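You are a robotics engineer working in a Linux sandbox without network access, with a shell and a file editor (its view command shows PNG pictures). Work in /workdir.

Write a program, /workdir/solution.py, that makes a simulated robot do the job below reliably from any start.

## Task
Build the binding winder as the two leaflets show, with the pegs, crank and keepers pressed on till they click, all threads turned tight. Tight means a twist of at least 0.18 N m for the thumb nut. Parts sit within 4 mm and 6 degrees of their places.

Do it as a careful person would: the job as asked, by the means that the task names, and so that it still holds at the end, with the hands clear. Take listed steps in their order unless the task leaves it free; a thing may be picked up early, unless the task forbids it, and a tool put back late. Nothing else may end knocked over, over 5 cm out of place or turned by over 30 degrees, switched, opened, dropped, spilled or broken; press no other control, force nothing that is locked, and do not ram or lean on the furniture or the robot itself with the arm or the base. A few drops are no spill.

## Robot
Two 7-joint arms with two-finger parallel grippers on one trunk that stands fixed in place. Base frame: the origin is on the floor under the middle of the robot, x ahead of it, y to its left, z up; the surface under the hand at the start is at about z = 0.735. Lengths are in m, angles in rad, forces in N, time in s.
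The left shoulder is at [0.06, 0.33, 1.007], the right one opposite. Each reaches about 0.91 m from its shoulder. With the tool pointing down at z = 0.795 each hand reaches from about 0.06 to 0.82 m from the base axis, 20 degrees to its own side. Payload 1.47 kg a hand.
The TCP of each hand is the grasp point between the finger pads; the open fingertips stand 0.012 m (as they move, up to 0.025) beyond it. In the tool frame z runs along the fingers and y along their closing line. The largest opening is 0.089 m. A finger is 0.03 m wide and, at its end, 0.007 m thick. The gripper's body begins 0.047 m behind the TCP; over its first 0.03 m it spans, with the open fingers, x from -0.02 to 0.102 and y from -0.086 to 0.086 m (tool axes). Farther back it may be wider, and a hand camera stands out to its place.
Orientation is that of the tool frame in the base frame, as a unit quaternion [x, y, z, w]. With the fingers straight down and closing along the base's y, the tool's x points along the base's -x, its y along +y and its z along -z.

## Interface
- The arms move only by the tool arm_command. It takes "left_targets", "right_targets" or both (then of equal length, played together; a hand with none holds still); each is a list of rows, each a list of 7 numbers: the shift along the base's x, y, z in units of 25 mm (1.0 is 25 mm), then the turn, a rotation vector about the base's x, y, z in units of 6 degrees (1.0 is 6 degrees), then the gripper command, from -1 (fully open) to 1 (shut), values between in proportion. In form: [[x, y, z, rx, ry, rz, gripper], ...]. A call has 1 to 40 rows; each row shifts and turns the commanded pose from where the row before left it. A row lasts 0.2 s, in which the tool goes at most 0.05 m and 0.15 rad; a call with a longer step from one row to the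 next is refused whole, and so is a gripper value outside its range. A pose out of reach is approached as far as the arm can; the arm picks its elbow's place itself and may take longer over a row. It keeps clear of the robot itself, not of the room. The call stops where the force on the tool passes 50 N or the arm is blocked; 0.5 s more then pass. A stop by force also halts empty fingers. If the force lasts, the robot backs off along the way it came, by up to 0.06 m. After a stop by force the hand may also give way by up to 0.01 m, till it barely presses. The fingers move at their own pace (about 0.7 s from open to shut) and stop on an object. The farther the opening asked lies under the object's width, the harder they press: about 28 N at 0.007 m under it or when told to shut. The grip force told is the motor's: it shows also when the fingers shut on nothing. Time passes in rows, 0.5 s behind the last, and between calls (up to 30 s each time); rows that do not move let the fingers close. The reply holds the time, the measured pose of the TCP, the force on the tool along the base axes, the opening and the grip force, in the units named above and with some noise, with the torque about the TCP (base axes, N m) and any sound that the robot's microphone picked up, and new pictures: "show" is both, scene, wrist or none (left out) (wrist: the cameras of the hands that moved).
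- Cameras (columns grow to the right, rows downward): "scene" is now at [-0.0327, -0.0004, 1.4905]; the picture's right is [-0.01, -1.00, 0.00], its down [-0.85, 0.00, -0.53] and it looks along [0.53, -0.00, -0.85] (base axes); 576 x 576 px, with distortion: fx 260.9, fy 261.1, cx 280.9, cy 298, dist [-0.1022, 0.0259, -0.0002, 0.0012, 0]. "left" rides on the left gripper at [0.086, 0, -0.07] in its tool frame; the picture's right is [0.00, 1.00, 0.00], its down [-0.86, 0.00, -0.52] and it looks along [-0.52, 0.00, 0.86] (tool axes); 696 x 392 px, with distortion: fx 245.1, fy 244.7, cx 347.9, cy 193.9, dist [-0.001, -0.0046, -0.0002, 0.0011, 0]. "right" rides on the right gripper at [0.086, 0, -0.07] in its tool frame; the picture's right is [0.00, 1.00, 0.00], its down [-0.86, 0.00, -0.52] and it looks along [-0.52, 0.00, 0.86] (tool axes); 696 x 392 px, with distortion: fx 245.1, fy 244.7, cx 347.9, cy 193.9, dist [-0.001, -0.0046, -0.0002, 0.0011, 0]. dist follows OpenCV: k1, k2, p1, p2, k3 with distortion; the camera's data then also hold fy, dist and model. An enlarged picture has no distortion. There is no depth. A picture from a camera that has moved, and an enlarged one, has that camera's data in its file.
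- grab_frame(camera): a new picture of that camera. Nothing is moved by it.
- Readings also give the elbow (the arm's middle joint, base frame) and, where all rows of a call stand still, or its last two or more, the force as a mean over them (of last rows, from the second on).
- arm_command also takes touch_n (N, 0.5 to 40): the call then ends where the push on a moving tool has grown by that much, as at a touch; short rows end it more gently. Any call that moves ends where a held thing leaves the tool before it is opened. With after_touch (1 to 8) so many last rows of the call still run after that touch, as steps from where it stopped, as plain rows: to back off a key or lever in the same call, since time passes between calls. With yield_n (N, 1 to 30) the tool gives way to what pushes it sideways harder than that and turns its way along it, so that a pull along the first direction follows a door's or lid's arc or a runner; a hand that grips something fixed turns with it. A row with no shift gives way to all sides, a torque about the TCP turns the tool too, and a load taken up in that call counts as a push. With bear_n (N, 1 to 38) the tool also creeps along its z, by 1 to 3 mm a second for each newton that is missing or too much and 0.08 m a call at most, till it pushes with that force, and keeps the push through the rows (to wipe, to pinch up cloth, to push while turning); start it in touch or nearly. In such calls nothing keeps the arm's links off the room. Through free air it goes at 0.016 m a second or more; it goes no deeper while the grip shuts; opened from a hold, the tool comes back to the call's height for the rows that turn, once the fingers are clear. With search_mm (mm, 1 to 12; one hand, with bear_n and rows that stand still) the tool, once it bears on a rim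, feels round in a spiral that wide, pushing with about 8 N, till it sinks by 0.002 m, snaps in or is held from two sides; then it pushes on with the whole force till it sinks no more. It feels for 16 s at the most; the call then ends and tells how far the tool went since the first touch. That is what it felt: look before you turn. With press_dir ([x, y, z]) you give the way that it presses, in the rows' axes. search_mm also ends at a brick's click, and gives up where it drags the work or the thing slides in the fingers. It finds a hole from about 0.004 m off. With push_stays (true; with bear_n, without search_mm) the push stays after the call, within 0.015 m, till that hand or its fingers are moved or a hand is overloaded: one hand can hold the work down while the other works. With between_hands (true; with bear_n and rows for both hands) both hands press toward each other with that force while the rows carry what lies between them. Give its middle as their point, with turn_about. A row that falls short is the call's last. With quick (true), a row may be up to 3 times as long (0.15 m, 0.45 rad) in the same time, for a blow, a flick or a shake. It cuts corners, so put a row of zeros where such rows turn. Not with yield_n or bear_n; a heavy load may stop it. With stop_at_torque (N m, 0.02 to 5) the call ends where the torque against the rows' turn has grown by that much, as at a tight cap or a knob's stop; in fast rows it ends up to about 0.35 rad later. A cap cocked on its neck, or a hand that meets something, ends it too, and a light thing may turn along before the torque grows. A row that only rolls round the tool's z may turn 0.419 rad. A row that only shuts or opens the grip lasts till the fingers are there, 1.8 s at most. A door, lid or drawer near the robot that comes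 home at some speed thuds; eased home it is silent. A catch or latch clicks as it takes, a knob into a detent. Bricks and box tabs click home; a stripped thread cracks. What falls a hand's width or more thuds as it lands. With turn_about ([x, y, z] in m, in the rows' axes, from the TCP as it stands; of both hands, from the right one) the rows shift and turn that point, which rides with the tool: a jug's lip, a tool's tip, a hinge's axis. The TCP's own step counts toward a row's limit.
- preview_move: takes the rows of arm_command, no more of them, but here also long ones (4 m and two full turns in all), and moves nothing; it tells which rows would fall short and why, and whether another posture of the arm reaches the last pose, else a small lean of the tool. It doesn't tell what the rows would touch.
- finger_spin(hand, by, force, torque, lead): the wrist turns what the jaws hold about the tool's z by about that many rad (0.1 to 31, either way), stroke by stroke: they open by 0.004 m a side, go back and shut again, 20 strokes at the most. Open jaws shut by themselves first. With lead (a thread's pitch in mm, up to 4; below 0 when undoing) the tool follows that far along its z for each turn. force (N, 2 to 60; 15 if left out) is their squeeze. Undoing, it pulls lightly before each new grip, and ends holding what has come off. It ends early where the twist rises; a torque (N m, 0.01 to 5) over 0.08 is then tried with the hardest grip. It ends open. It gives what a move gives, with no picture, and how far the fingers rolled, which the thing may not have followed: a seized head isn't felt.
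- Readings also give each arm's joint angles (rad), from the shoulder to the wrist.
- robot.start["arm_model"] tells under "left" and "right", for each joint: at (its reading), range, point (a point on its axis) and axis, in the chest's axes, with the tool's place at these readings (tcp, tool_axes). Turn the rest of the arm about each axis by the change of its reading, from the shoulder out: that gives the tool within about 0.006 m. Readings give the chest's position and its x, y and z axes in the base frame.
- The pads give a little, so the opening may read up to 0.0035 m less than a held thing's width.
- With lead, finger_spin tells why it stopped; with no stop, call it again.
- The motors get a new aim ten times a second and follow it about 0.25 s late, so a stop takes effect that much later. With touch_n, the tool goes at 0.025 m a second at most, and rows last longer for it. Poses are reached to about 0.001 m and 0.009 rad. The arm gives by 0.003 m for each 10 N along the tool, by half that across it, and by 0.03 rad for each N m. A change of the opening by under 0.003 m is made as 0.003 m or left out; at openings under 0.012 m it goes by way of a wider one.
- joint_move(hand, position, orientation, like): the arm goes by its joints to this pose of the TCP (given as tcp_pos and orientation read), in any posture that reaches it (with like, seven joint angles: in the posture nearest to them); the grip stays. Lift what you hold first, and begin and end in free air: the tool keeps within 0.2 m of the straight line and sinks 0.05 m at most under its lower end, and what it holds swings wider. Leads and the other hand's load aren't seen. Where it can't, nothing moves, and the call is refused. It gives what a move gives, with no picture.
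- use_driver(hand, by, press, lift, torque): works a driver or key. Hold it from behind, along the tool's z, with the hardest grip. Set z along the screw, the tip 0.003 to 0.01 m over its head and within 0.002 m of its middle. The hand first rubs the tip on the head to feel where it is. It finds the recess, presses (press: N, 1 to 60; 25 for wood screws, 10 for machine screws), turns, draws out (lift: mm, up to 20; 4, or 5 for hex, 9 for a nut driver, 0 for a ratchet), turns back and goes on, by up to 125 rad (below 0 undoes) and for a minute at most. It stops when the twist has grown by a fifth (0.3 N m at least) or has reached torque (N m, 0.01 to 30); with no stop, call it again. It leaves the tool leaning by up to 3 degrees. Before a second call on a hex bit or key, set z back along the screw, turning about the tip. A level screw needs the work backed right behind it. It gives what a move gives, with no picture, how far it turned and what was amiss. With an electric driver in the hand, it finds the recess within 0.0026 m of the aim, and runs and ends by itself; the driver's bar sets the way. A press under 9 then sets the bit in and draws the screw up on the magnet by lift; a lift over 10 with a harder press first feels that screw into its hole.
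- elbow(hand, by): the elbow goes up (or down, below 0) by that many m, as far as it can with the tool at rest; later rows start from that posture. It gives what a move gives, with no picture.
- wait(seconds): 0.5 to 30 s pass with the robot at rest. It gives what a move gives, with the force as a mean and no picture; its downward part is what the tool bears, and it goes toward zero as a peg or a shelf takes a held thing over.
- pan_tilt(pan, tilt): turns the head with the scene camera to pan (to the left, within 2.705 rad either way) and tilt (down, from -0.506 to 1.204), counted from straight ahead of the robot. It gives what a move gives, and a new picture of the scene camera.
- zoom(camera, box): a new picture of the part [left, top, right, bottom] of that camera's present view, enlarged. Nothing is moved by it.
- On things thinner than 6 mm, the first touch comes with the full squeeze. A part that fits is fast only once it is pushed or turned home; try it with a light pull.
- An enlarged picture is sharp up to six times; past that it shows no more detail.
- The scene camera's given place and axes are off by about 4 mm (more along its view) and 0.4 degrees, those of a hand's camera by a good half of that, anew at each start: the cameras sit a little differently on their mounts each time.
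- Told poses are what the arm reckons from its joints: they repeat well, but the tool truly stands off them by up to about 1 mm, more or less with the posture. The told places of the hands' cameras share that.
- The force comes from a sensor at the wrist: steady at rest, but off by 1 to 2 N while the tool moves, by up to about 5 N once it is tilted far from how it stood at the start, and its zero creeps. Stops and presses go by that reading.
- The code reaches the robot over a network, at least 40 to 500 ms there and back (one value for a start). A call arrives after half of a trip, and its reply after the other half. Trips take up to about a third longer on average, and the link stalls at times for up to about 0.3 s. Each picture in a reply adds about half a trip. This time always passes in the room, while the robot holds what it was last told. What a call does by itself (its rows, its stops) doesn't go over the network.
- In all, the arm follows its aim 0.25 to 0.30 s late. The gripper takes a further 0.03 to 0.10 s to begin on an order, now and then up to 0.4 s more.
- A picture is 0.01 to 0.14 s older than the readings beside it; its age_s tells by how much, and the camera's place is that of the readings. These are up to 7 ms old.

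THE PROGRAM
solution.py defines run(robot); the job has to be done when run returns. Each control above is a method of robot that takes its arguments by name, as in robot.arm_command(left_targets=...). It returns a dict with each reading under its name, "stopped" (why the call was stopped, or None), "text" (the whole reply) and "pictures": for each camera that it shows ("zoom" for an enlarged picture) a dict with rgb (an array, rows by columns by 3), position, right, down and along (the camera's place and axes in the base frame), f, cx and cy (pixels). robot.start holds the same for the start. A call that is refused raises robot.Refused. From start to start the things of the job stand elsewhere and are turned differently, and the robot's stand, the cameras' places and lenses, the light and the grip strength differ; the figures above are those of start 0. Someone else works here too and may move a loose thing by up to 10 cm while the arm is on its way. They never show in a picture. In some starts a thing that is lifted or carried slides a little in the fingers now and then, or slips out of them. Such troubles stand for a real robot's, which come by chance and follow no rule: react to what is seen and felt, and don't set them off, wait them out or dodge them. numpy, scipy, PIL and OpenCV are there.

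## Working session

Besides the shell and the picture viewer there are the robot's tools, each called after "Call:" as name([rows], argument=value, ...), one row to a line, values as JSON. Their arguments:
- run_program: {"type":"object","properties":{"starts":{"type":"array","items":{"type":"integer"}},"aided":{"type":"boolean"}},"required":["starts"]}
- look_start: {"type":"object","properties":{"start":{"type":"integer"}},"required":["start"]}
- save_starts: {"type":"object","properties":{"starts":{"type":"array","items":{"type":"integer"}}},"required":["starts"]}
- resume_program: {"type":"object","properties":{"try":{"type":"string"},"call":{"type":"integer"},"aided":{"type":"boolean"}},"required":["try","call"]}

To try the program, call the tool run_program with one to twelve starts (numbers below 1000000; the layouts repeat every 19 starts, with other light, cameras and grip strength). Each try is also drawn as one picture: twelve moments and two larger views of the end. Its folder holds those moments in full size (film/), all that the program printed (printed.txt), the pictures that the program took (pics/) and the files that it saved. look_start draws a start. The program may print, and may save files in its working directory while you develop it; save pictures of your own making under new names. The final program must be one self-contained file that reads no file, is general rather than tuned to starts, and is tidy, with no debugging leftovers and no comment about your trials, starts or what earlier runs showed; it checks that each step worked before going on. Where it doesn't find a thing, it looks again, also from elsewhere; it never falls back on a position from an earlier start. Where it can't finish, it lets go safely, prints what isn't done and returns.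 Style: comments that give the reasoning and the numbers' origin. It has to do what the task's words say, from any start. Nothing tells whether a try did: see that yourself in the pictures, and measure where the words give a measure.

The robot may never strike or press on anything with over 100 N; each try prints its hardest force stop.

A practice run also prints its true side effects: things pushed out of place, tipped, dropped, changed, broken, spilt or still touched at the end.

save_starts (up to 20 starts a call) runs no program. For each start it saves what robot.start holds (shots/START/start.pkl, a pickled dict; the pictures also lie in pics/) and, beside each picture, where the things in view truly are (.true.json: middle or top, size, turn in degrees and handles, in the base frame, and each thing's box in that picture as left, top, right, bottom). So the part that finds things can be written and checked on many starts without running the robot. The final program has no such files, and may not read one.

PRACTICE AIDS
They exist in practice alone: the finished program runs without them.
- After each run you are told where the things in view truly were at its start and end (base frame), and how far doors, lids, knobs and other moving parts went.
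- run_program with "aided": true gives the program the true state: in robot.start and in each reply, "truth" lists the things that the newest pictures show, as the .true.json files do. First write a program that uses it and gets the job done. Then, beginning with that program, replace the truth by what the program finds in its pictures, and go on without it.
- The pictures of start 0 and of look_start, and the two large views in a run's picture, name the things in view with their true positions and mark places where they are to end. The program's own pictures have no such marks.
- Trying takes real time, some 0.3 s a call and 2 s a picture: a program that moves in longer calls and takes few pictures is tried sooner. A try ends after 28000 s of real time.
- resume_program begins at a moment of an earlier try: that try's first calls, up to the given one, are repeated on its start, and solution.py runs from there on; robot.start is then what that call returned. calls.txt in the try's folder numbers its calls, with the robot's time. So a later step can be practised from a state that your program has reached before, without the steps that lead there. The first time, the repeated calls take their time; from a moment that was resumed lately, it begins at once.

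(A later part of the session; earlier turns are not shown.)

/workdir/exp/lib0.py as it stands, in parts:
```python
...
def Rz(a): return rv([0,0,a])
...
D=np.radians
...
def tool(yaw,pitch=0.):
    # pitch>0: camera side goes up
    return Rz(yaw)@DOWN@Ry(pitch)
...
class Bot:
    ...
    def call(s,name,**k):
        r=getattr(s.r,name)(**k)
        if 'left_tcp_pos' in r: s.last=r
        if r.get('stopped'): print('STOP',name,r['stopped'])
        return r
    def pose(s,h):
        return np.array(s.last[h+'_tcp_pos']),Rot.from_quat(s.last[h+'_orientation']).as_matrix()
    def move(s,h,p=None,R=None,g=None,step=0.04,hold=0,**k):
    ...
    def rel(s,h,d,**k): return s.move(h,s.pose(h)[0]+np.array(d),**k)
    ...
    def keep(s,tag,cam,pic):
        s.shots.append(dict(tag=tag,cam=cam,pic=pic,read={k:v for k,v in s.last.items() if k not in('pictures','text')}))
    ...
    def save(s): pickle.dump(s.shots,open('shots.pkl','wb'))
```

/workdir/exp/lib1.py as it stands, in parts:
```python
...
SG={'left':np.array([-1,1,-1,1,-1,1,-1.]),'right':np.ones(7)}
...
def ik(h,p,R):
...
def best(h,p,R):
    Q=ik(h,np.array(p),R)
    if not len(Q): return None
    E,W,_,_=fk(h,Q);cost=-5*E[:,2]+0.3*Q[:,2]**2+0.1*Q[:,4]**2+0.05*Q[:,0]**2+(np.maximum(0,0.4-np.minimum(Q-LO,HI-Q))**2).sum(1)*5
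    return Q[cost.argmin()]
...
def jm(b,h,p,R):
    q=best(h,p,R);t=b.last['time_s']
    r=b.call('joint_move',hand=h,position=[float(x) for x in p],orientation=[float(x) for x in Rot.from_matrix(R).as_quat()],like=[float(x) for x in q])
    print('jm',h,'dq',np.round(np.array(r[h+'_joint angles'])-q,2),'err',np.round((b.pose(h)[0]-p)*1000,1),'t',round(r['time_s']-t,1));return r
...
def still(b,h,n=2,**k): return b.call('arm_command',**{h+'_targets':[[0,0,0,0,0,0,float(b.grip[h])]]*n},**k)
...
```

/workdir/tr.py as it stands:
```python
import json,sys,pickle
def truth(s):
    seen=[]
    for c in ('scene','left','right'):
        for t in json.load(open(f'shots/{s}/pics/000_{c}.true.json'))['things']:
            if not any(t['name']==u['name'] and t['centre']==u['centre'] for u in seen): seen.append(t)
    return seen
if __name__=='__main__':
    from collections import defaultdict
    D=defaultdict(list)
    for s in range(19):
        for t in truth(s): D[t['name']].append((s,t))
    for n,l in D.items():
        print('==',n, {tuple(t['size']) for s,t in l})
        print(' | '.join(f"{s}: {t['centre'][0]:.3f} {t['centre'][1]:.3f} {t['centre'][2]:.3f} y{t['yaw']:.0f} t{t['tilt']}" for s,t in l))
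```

```bash
cd /workdir; python3 tr.py | cut -c1-900; python3 -c "
import json;print(json.load(open('shots/0/pics/000_scene.true.json')).keys());print(json.load(open('shots/0/pics/000_scene.true.json'))['things'][0])"
```

```text
== winder base {(0.17, 0.15, 0.022)}
0: 0.428 -0.008 0.755 y-89 t0 | 1: 0.661 -0.019 0.755 y-2 t0 | 2: 0.346 0.092 0.755 y-3 t0 | 3: 0.497 0.069 0.755 y39 t0 | 4: 0.400 0.044 0.755 y90 t0 | 5: 0.579 0.081 0.755 y91 t0 | 6: 0.403 0.135 0.755 y-12 t0 | 7: 0.638 0.052 0.755 y165 t0 | 8: 0.487 0.208 0.755 y-117 t0 | 9: 0.504 0.214 0.755 y-60 t0 | 10: 0.297 0.122 0.755 y112 t0 | 11: 0.638 0.263 0.755 y132 t0 | 12: 0.404 0.061 0.755 y-109 t0 | 13: 0.496 0.125 0.755 y136 t0 | 14: 0.470 0.150 0.755 y-90 t0 | 15: 0.423 0.105 0.755 y-90 t0 | 16: 0.577 -0.006 0.755 y-89 t0 | 17: 0.497 0.000 0.755 y5 t0 | 18: 0.432 0.130 0.755 y-85 t0
== forked upright {(0.02, 0.044, 0.092)}
0: 0.433 0.302 0.790 y48 t0 | 0: 0.366 0.176 0.790 y169 t0 | 1: 0.746 0.152 0.750 y-172 t84 | 1: 0.380 0.248 0.790 y73 t0 | 2: 0.552 0.175 0.790 y-68 t0 | 2: 0.383 -0.019 0.790 y-117 t0 | 3: 0.224 0.169 0.790 y166 t0 | 3: 0.309 0.450 0.781 y115 t0 | 4: 0.626 0.430 0.790 y15 t0 | 4: 0.338 0.482 0.790 y70 t0 | 5: 0.382 0.384 0.790 y-90 t0 | 5: 0.329 0.180 0.790 y174 t0 | 6: 0.260 0.388 0.790 y127 t0 | 6: 0.272 0.116 0.790 y162 t0 | 7: 0.754 0.259 0.745 y-39 t90 | 7: 0.541 0.416 0.781 y-102 t0 | 8: 0.541 0.402 0.790 y-31 t0 | 8: 0.694 0.187 0.790 y-32 t0 | 9: 0.342 0.268 0.790 y128 t0 | 9: 0.240 0.413 0.790 y46 t0 | 10: 0.351 0.538 0.781 y30 t0 | 10: 0.501 0.478 0.790 y-87 t0 | 11: 0.651 0.531 0.790 y160 t0 | 11: 0.597 0.467 0.790 y57 t0 | 12: 0.560 0.311 0.790 y52 t0 | 12: 0.449 0.308 0.790 y-39 t0 | 13: 0.326 0.341 0.790 y75 t0 | 13: 0.592 0.307 0.790 y2 t0 | 14: 0.702 0.483 0.757 y88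 t90
== reel axle {(0.09, 0.09, 0.134)}
0: 0.588 -0.231 0.811 y-82 t0 | 1: 0.417 -0.056 0.811 y60 t0 | 2: 0.596 -0.071 0.811 y-165 t0 | 3: 0.524 -0.136 0.811 y162 t0 | 4: 0.551 -0.252 0.802 y16 t0 | 5: 0.605 -0.123 0.811 y-13 t0 | 6: 0.511 -0.149 0.811 y-20 t0 | 7: 0.661 -0.237 0.811 y-103 t0 | 8: 0.677 -0.216 0.811 y91 t0 | 9: 0.395 -0.094 0.811 y57 t0 | 10: 0.544 -0.263 0.811 y-65 t0 | 11: 0.685 -0.026 0.811 y79 t0 | 12: 0.581 -0.179 0.811 y-156 t0 | 13: 0.499 -0.302 0.802 y-5 t0 | 14: 0.632 0.034 0.811 y72 t0 | 15: 0.432 -0.264 0.811 y-77 t0 | 16: 0.758 -0.309 0.811 y-28 t0 | 17: 0.535 -0.406 0.802 y86 t0 | 18: 0.629 0.182 0.811 y178 t0
== binding roll {(0.056, 0.056, 0.032)}
0: 0.310 -0.200 0.760 y142 t0 | 1: 0.460 -0.210 0.760 y-125 t0 | 2: 0.286 -0.039 0.760 y124 t0 | 3: 0.330 -0.074 0.760 y71 t0 | 4: 0.536 0.297 0.760 y161 t0 | 5: 0.430 0.072 0.760 y26 t0 | 6: 0.463 -0.253 0.756 y3 t11 | 7: 0.504 -0.413 0.751 y-132 t0 | 8: 0.501 -0.029 0.760 y110 t0 | 9: 0.248 0.094 0.760 y19 t0 | 10: 0.525 0.136 0.760 y-148 t0 | 11: 0.387 -0.025 0.760 y-176 t0 | 12: 0.372 -0.157 0.760 y-75 t0 | 13: 0.365 -0.071 0.760 y162 t0 | 14: 0.350 0.010 0.760 y-83 t0 | 15: 0.596 0.056 0.760 y-17 t0 | 16: 0.544 -0.144 0.760 y102 t0 | 17: 0.349 0.134 0.760 y-170 t0 | 18: 0.400 -0.032 0.760 y-105 t0
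== reel disc {(0.09, 0.09, 0.013)}
0: 0.375 -0.380 0.750 y143 t0 | 1: 0.420 -0.360 0.750 y134 t0 | 2: 0.371 -0.317 0.750 y-126 t0 | 3: 0.281 -0.213 0.750 y-69 t0 | 4: 0.400 -0.152 0.750 y142 t0 | 5: 0.422 -0.212 0.750 y99 t0 | 6: 0.268 -0.114 0.750 y-52 t0 | 7: 0.400 -0.159 0.750 y-113 t0 | 8: 0.455 -0.193 0.750 y5 t0 | 9: 0.256 -0.163 0.750 y179 t0 | 10: 0.314 -0.128 0.750 y-91 t0 | 11: 0.493 -0.151 0.750 y-179 t0 | 12: 0.369 -0.303 0.750 y165 t0 | 13: 0.344 -0.226 0.750 y6 t0 | 14: 0.349 -0.146 0.750 y93 t0 | 15: 0.292 -0.198 0.750 y11 t0 | 16: 0.471 -0.329 0.750 y-152 t0 | 17: 0.308 -0.338 0.750 y-150 t0 | 18: 0.433 -0.188 0.750 y91 t0
== fork keeper {(0.02, 0.044, 0.02)}
0: 0.560 0.011 0.754 y-176 t0 | 0: 0.283 0.298 0.754 y-27 t0 | 1: 0.464 0.229 0.754 y41 t0 | 1: 0.403 0.307 0.754 y-131 t0 | 2: 0.358 0.427 0.754 y-4 t0 | 2: 0.529 0.080 0.754 y162 t0 | 3: 0.257 0.255 0.754 y178 t0 | 3: 0.348 0.006 0.754 y-164 t0 | 4: 0.629 0.151 0.754 y-165 t0 | 4: 0.408 0.587 0.745 y90 t0 | 5: 0.496 0.293 0.754 y1 t0 | 5: 0.381 0.321 0.754 y21 t0 | 6: 0.394 0.320 0.754 y-70 t0 | 6: 0.541 0.200 0.754 y-100 t0 | 7: 0.417 -0.058 0.754 y-59 t0 | 7: 0.575 0.202 0.754 y42 t0 | 8: 0.409 0.062 0.754 y28 t0 | 8: 0.691 0.382 0.754 y-99 t0 | 9: 0.497 0.043 0.754 y-100 t0 | 9: 0.316 0.336 0.754 y140 t0 | 10: 0.377 0.419 0.754 y-154 t0 | 10: 0.543 0.295 0.754 y-93 t0 | 11: 0.383 0.293 0.754 y-144 t0 | 11: 0.424 0.369 0.754 y-113 t0 | 12: 0.614 0.379 0.746 y122 t21 | 12: 0.293 0.396 0.754 y28 t0 | 13: 0.349 0.540 0.745 y69 t0 | 13: 0.390 0.285 0.754 y95 t0 | 14: 0.345 0.246 0.754 y6
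== guide peg {(0.016, 0.016, 0.063)}
0: 0.596 0.158 0.750 y-131 t90 | 0: 0.464 -0.333 0.751 y-25 t88 | 1: 0.535 -0.132 0.751 y164 t88 | 1: 0.670 -0.401 0.742 y-89 t88 | 2: 0.509 -0.369 0.742 y122 t88 | 2: 0.355 -0.134 0.751 y161 t88 | 3: 0.255 0.089 0.751 y-43 t88 | 3: 0.409 -0.070 0.751 y159 t88 | 4: 0.603 0.100 0.751 y-95 t88 | 4: 0.711 0.020 0.742 y7 t88 | 5: 0.356 -0.064 0.751 y-135 t88 | 5: 0.443 -0.098 0.751 y66 t88 | 6: 0.237 0.179 0.751 y134 t88 | 6: 0.580 -0.020 0.742 y-155 t88 | 7: 0.517 -0.251 0.751 y-74 t88 | 7: 0.694 -0.340 0.751 y-107 t87 | 8: 0.378 -0.124 0.751 y-37 t88 | 8: 0.725 0.013 0.742 y-145 t88 | 9: 0.329 0.066 0.751 y110 t88 | 9: 0.295 -0.061 0.751 y-9 t88 | 10: 0.341 -0.254 0.751 y122 t88 | 10: 0.223 -0.096 0.751 y172 t87 | 11: 0.386 0.208 0.751 y-161 t87 | 11: 0.678 -0.144 0.751 y-113 t88 | 12: 0.421 -0.092 0.751 y-48 t88 | 12: 0.553 -0.028 0.751 y58 t88 | 13: 0.628 -0.132 0.751 y-56 t88 | 13: 0.34
== thumb nut {(0.031, 0.031, 0.012)}
0: 0.477 0.435 0.741 y-158 t0 | 1: 0.396 0.100 0.750 y-42 t0 | 2: 0.508 0.241 0.750 y-58 t0 | 3: 0.331 0.082 0.750 y-86 t0 | 4: 0.392 0.289 0.750 y83 t0 | 5: 0.431 0.231 0.750 y-16 t0 | 6: 0.425 0.583 0.741 y29 t0 | 7: 0.405 0.169 0.750 y-150 t0 | 8: 0.687 0.555 0.741 y-53 t0 | 9: 0.434 0.420 0.750 y-127 t0 | 10: 0.228 0.444 0.750 y20 t0 | 11: 0.493 0.527 0.750 y37 t0 | 12: 0.398 0.476 0.741 y62 t0 | 13: 0.345 0.455 0.750 y-157 t0 | 14: 0.515 0.383 0.750 y-137 t0 | 15: 0.606 0.295 0.749 y-39 t35 | 16: 0.754 0.288 0.749 y-57 t34 | 17: 0.434 0.348 0.750 y122 t0 | 18: 0.517 0.264 0.750 y11 t0
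== red crank {(0.057, 0.022, 0.038)}
0: 0.527 0.196 0.753 y-135 t90 | 1: 0.684 0.323 0.753 y-162 t90 | 2: 0.601 0.248 0.748 y-111 t90 | 3: 0.555 0.376 0.751 y165 t90 | 4: 0.524 0.448 0.753 y-22 t90 | 5: 0.602 0.353 0.753 y-99 t90 | 6: 0.403 0.434 0.753 y-92 t90 | 7: 0.437 0.308 0.753 y-5 t90 | 8: 0.536 0.534 0.750 y44 t90 | 9: 0.510 0.530 0.752 y-6 t64 | 10: 0.563 0.247 0.749 y169 t92 | 11: 0.496 0.407 0.753 y92 t90 | 12: 0.602 0.249 0.753 y102 t90 | 13: 0.471 0.445 0.753 y148 t90 | 14: 0.658 0.419 0.750 y29 t96 | 15: 0.609 0.240 0.749 y172 t98 | 16: 0.719 0.152 0.753 y-171 t90 | 17: 0.544 0.228 0.753 y49 t90 | 18: 0.391 0.492 0.753 y-46 t90
== winder project board {(0.76, 0.34, 0.009)}
0: 0.438 -0.008 0.739 y-89 t0 | 1: 0.530 0.000 0.739 y-90 t0 | 2: 0.430 0.050 0.739 y-90 t0 | 3: 0.380 0.050 0.739 y-90 t0 | 4: 0.480 0.150 0.739 y-90 t0 | 5: 0.476 0.108 0.739 y-90 t0 | 6: 0.380 0.150 0.739 y-90 t0 | 7: 0.534 0.009 0.739 y-89 t0 | 8: 0.530 0.150 0.739 y-90 t0 | 9: 0.378 0.145 0.739 y-90 t0 | 10: 0.380 0.100 0.739 y-90 t0 | 11: 0.540 0.192 0.739 y-89 t0 | 12: 0.430 0.050 0.739 y-90 t0 | 13: 0.480 0.100 0.739 y-90 t0 | 14: 0.480 0.150 0.739 y-90 t0 | 15: 0.433 0.105 0.739 y-90 t0 | 16: 0.587 -0.006 0.739 y-89 t0 | 17: 0.430 0.000 0.739 y-90 t0 | 18: 0.504 0.144 0.739 y-89 t0
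== spindle rest block {(0.22, 0.08, 0.026)}
0: 0.517 -0.246 0.757 y-89 t0 | 1: 0.605 -0.240 0.757 y-90 t0 | 2: 0.505 -0.190 0.757 y-90 t0 | 3: 0.455 -0.190 0.757 y-90 t0 | 4: 0.555 -0.090 0.757 y-90 t0 | 5: 0.550 -0.132 0.757 y-90 t0 | 6: 0.455 -0.090 0.757 y-90 t0 | 7: 0.613 -0.230 0.757 y-89 t0 | 8: 0.605 -0.090 0.757 y-90 t0 | 9: 0.455 -0.094 0.757 y-90 t0 | 10: 0.455 -0.140 0.757 y-90 t0 | 11: 0.617 -0.047 0.757 y-89 t0 | 12: 0.505 -0.190 0.757 y-90 t0 | 13: 0.555 -0.140 0.757 y-90 t0 | 14: 0.555 -0.090 0.757 y-90 t0 | 15: 0.508 -0.135 0.757 y-90 t0 | 16: 0.668 -0.244 0.757 y-89 t0 | 17: 0.505 -0.240 0.757 y-90 t0 | 18: 0.582 -0.095 0.757 y-89 t0
== leaflet {(0.42, 0.193, 0.265)}
0: 0.767 0.128 0.868 y-84 t0 | 2: 0.795 0.131 0.868 y-83 t0 | 5: 0.815 0.127 0.868 y-99 t0 | 6: 0.720 0.197 0.868 y-82 t0 | 8: 0.853 0.186 0.868 y-93 t0 | 9: 0.738 0.165 0.868 y-86 t0 | 10: 0.725 0.193 0.868 y-92 t0 | 12: 0.815 0.089 0.868 y-104 t0 | 18: 0.852 0.193 0.868 y-74 t0
== reel leaflet {(0.36, 0.178, 0.239)}
0: 0.791 -0.398 0.855 y-91 t0 | 4: 0.782 -0.247 0.855 y-95 t0 | 6: 0.710 -0.257 0.855 y-88 t0 | 15: 0.783 -0.295 0.855 y-88 t0 | 18: 0.868 -0.255 0.855 y-101 t0
dict_keys(['time_s', 'things'])
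{'name': 'winder base', 'centre': [0.428, -0.008, 0.755], 'size': [0.17, 0.15, 0.022], 'yaw': -89.0, 'tilt': 0, 'foot_top_z': [0.744, 0.766], 'box': [255, 277, 309, 319]}
```

View /workdir/v/a.png

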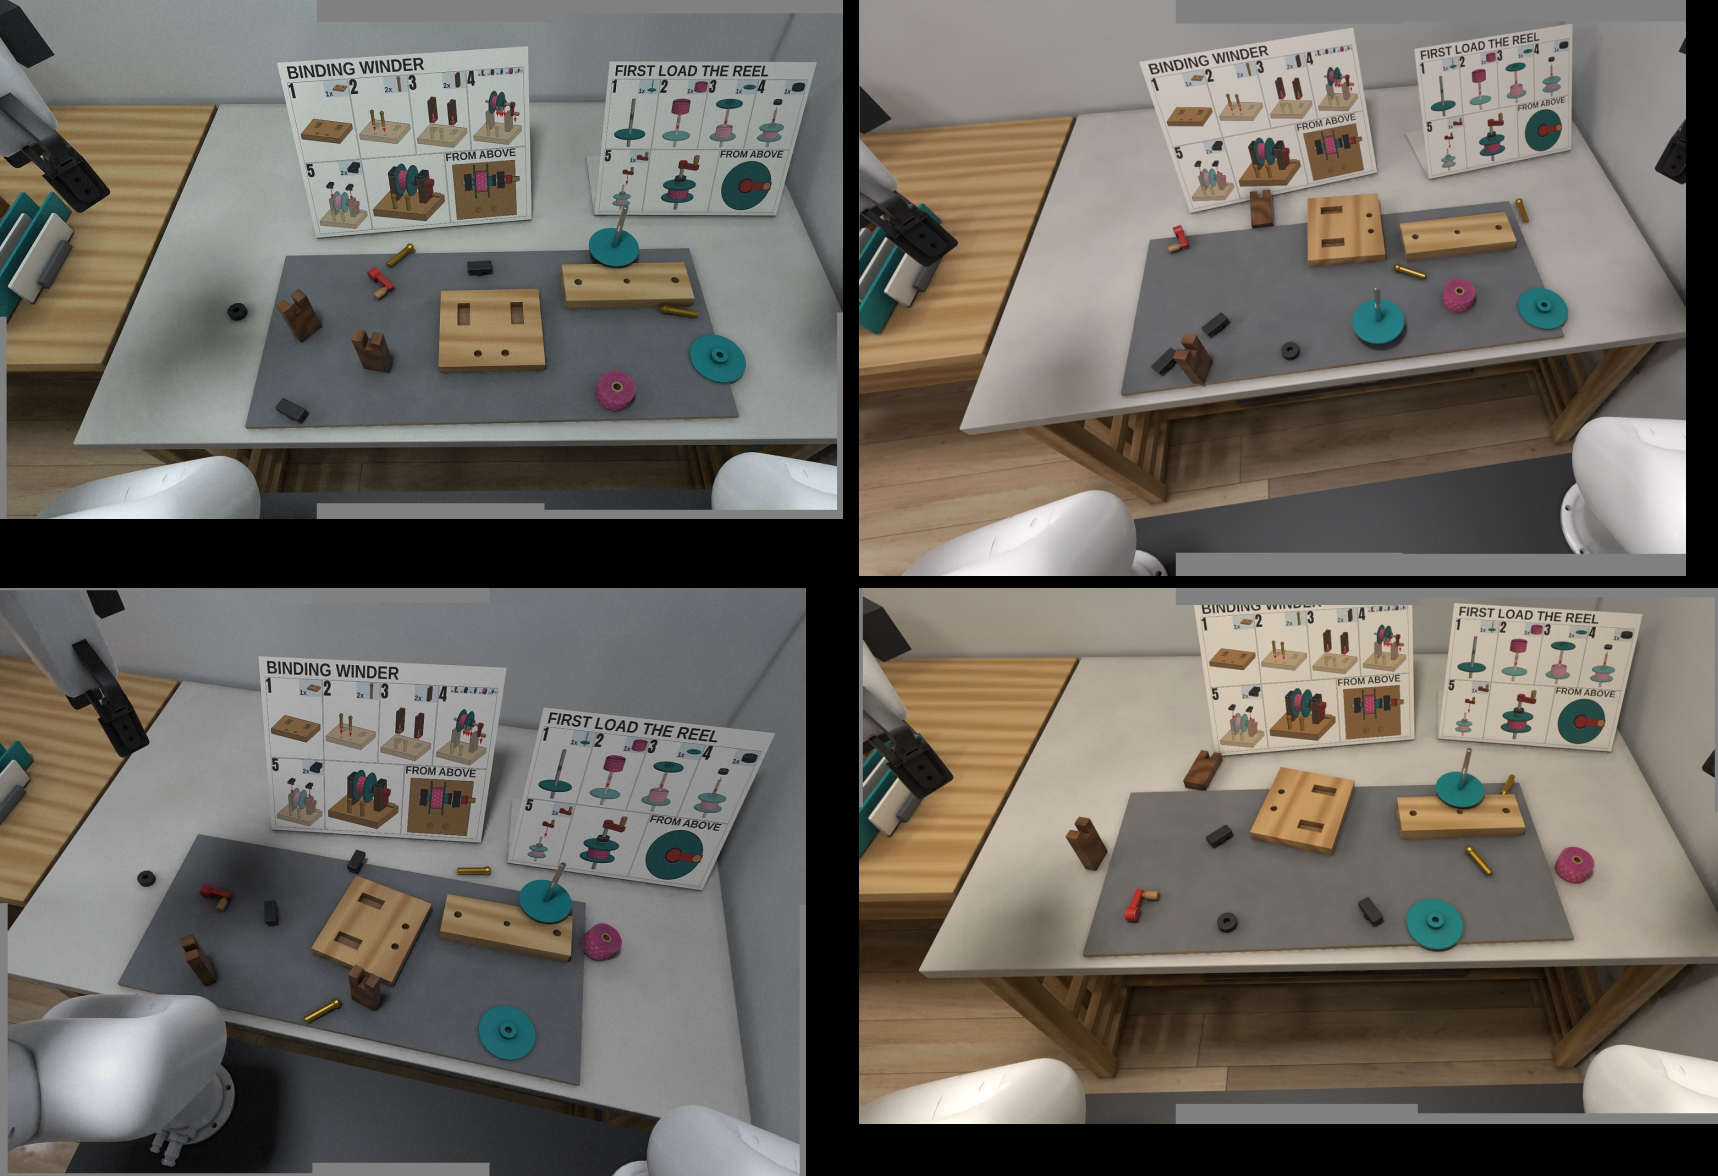

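```bash
cd /workdir; cat > exp/e6.py <<'EOF'
def run(robot):
    b=Bot(robot)
    try:
        for h,s in(('left',1),('right',-1)):
            p,R=b.pose(h)
            b.move(h,[p[0],p[1],1.12],R)
        import io,contextlib
        with contextlib.redirect_stdout(io.StringIO()):
          for h,s in(('left',1),('right',-1)):
            jm(b,h,[0.33,0.38*s,1.18],tool(D(-35*s)))
          r=b.call('grab_frame',camera='scene');c=r['pictures']['scene'];b.keep('raw','scene',c)
          P=np.array([[x,y,0.735] for x in(0.15,0.5,0.85) for y in(-0.5,0.1,0.68)]+[[0.92,y,1.0] for y in(-0.5,0.4)])
          q=(P-c['position'])@np.c_[c['right'],c['down'],c['along']];xy=q[:,:2]/q[:,2:];r2=(xy**2).sum(1,keepdims=True)
          uv=np.clip(xy*(1+c['dist'][0]*r2+c['dist'][1]*r2*r2)*c['f']+[c['cx'],c['cy']],0,576);lo,hi=uv.min(0),uv.max(0)
          side=max((hi[0]-lo[0])/3,(hi[1]-lo[1])/2)+8
          for v in np.linspace(lo[1],hi[1]-side,2):
            for u in np.linspace(lo[0],hi[0]-side,3):
                z=b.call('zoom',camera='scene',box=[int(u),int(v),int(u+side),int(v+side)]);b.keep('tile','scene',z['pictures']['zoom'])
          T=r['truth'];pickle.dump(T,open('truth.pkl','wb'))
          for h,s,name in(('left',1,'winder base'),('right',-1,'spindle rest block')):
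            c=np.array([t for t in T if t['name']==name][0]['centre']);p=np.array([min(c[0],0.56),c[1],0.96])
            Q=ik(h,p,tool(D(180)))
            q=best(h,p,tool(D(180)))
            R=tool(D(180))@Rz(-q[6]*SG[h][6])@Rz(-2.0)
            jm(b,h,p,R)
            for k in range(3):
                if k: b.call('arm_command',**{h+'_targets':[[0,0,0]+[float(x) for x in b.pose(h)[1][:,2]*0.4/D(6)]+[-1]]*5})
                still(b,h)
                z=b.call('zoom',camera=h,box=[108,50,588,320]);b.keep('cal',h,z['pictures']['zoom'])
            for d in ([0,0,-0.03],[-0.1,0.08*s,0.05]):
                b.rel(h,d,hold=2)
                z=b.call('zoom',camera=h,box=[0,0,696,392]);b.keep('wide',h,z['pictures']['zoom'])
            jm(b,h,[0.33,0.38*s,1.18],tool(D(-35*s)))
    finally: b.save()
EOF
cat exp/lib0.py exp/lib1.py exp/e6.py > solution.py; python3 - <<'EOF'
import pickle,numpy as np
from scipy.spatial.transform import Rotation as R
for s in range(0,19,2):
    d=pickle.load(open(f'/workdir/shots/{s}/start.pkl','rb'))
    o=[]
    for h in('left','right'):
        M=R.from_quat(d[h+'_orientation']).as_matrix();p=d['pictures'][h]
        o+=[np.round(M.T@(np.array(p['position'])-d[h+'_tcp_pos'])*1000,1),np.round(M.T@p['along'],3),round(p['f'])]
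    print(s,d['chest position'],*o,d['pictures']['scene']['rgb'].shape,round(d['pictures']['scene']['f']),np.round(d['pictures']['scene']['position'],2),d['head pan, tilt'])
print([k for k in d])
EOF
```

```text
0 [-0.0001, 0.0, 1.007] [ 86.4   0.7 -70. ] [-0.516 -0.     0.857] 245 [ 84.7   0.1 -70.3] [-0.516 -0.     0.857] 245 (576, 576, 3) 261 [-0.03 -0.    1.49] [-0.005, 1.018]
2 [-0.0001, -0.0001, 1.0069] [ 85.   -0.4 -70.2] [-0.516  0.002  0.857] 245 [ 86.1  -0.6 -70. ] [-0.516  0.002  0.857] 245 (576, 576, 3) 296 [-0.03  0.    1.49] [0.028, 0.977]
4 [-0.0, 0.0, 1.0069] [ 85.7   0.6 -70.2] [-0.517 -0.002  0.856] 245 [ 85.   -0.3 -69.8] [-0.517 -0.002  0.856] 245 (576, 576, 3) 334 [-0.02  0.02  1.5 ] [0.22, 0.843]
6 [0.0001, 0.0001, 1.0069] [ 86.4  -0.  -70.2] [-0.518 -0.001  0.856] 245 [ 85.4   0.4 -70. ] [-0.518 -0.001  0.855] 245 (576, 576, 3) 287 [-0.04  0.01  1.49] [0.222, 1.059]
8 [-0.0002, -0.0001, 1.0069] [ 85.1  -0.3 -70.3] [-0.518 -0.001  0.855] 245 [ 86.1  -0.2 -70.1] [-0.517 -0.001  0.856] 245 (576, 576, 3) 280 [-0.03  0.02  1.5 ] [0.234, 0.894]
10 [-0.0001, -0.0, 1.007] [ 85.3   0.7 -70.5] [-0.516  0.001  0.856] 245 [ 85.3  -0.4 -70.3] [-0.517  0.003  0.856] 245 (576, 576, 3) 338 [-0.04  0.02  1.49] [0.227, 1.031]
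12 [0.0, 0.0001, 1.0071] [ 86.    0.6 -70.5] [-0.517 -0.     0.856] 245 [ 85.4   0.1 -70. ] [-0.517 -0.003  0.856] 245 (576, 576, 3) 280 [-0.03  0.01  1.5 ] [0.133, 0.925]
14 [-0.0, -0.0001, 1.0071] [ 85.4   0.8 -70. ] [-0.519  0.002  0.855] 245 [ 85.5  -0.6 -70. ] [-0.517  0.001  0.856] 245 (576, 576, 3) 259 [-0.03  0.01  1.5 ] [0.157, 0.932]
16 [-0.0001, 0.0001, 1.0071] [ 86.2   0.5 -70.1] [-0.516  0.001  0.857] 245 [ 85.2   0.2 -70.1] [-0.516  0.001  0.856] 245 (576, 576, 3) 325 [-0.02  0.    1.5 ] [0.003, 0.876]
18 [0.0, 0.0001, 1.0071] [ 86.1   0.9 -69.9] [-0.516 -0.002  0.856] 245 [ 84.8  -0.3 -69.9] [-0.516  0.     0.857] 245 (576, 576, 3) 278 [-0.03  0.02  1.5 ] [0.244, 0.906]
['stopped', 'text', 'time_s', 'left_tcp_pos', 'left_orientation', 'left_force', 'left_torque', 'left_grip_width', 'left_grip_force', 'left_joint angles', 'left_elbow', 'right_tcp_pos', 'right_orientation', 'right_force', 'right_torque', 'right_grip_width', 'right_grip_force', 'right_joint angles', 'right_elbow', 'chest position', 'chest axes', 'head pan, tilt', 'pictures', 'arm_model']
```

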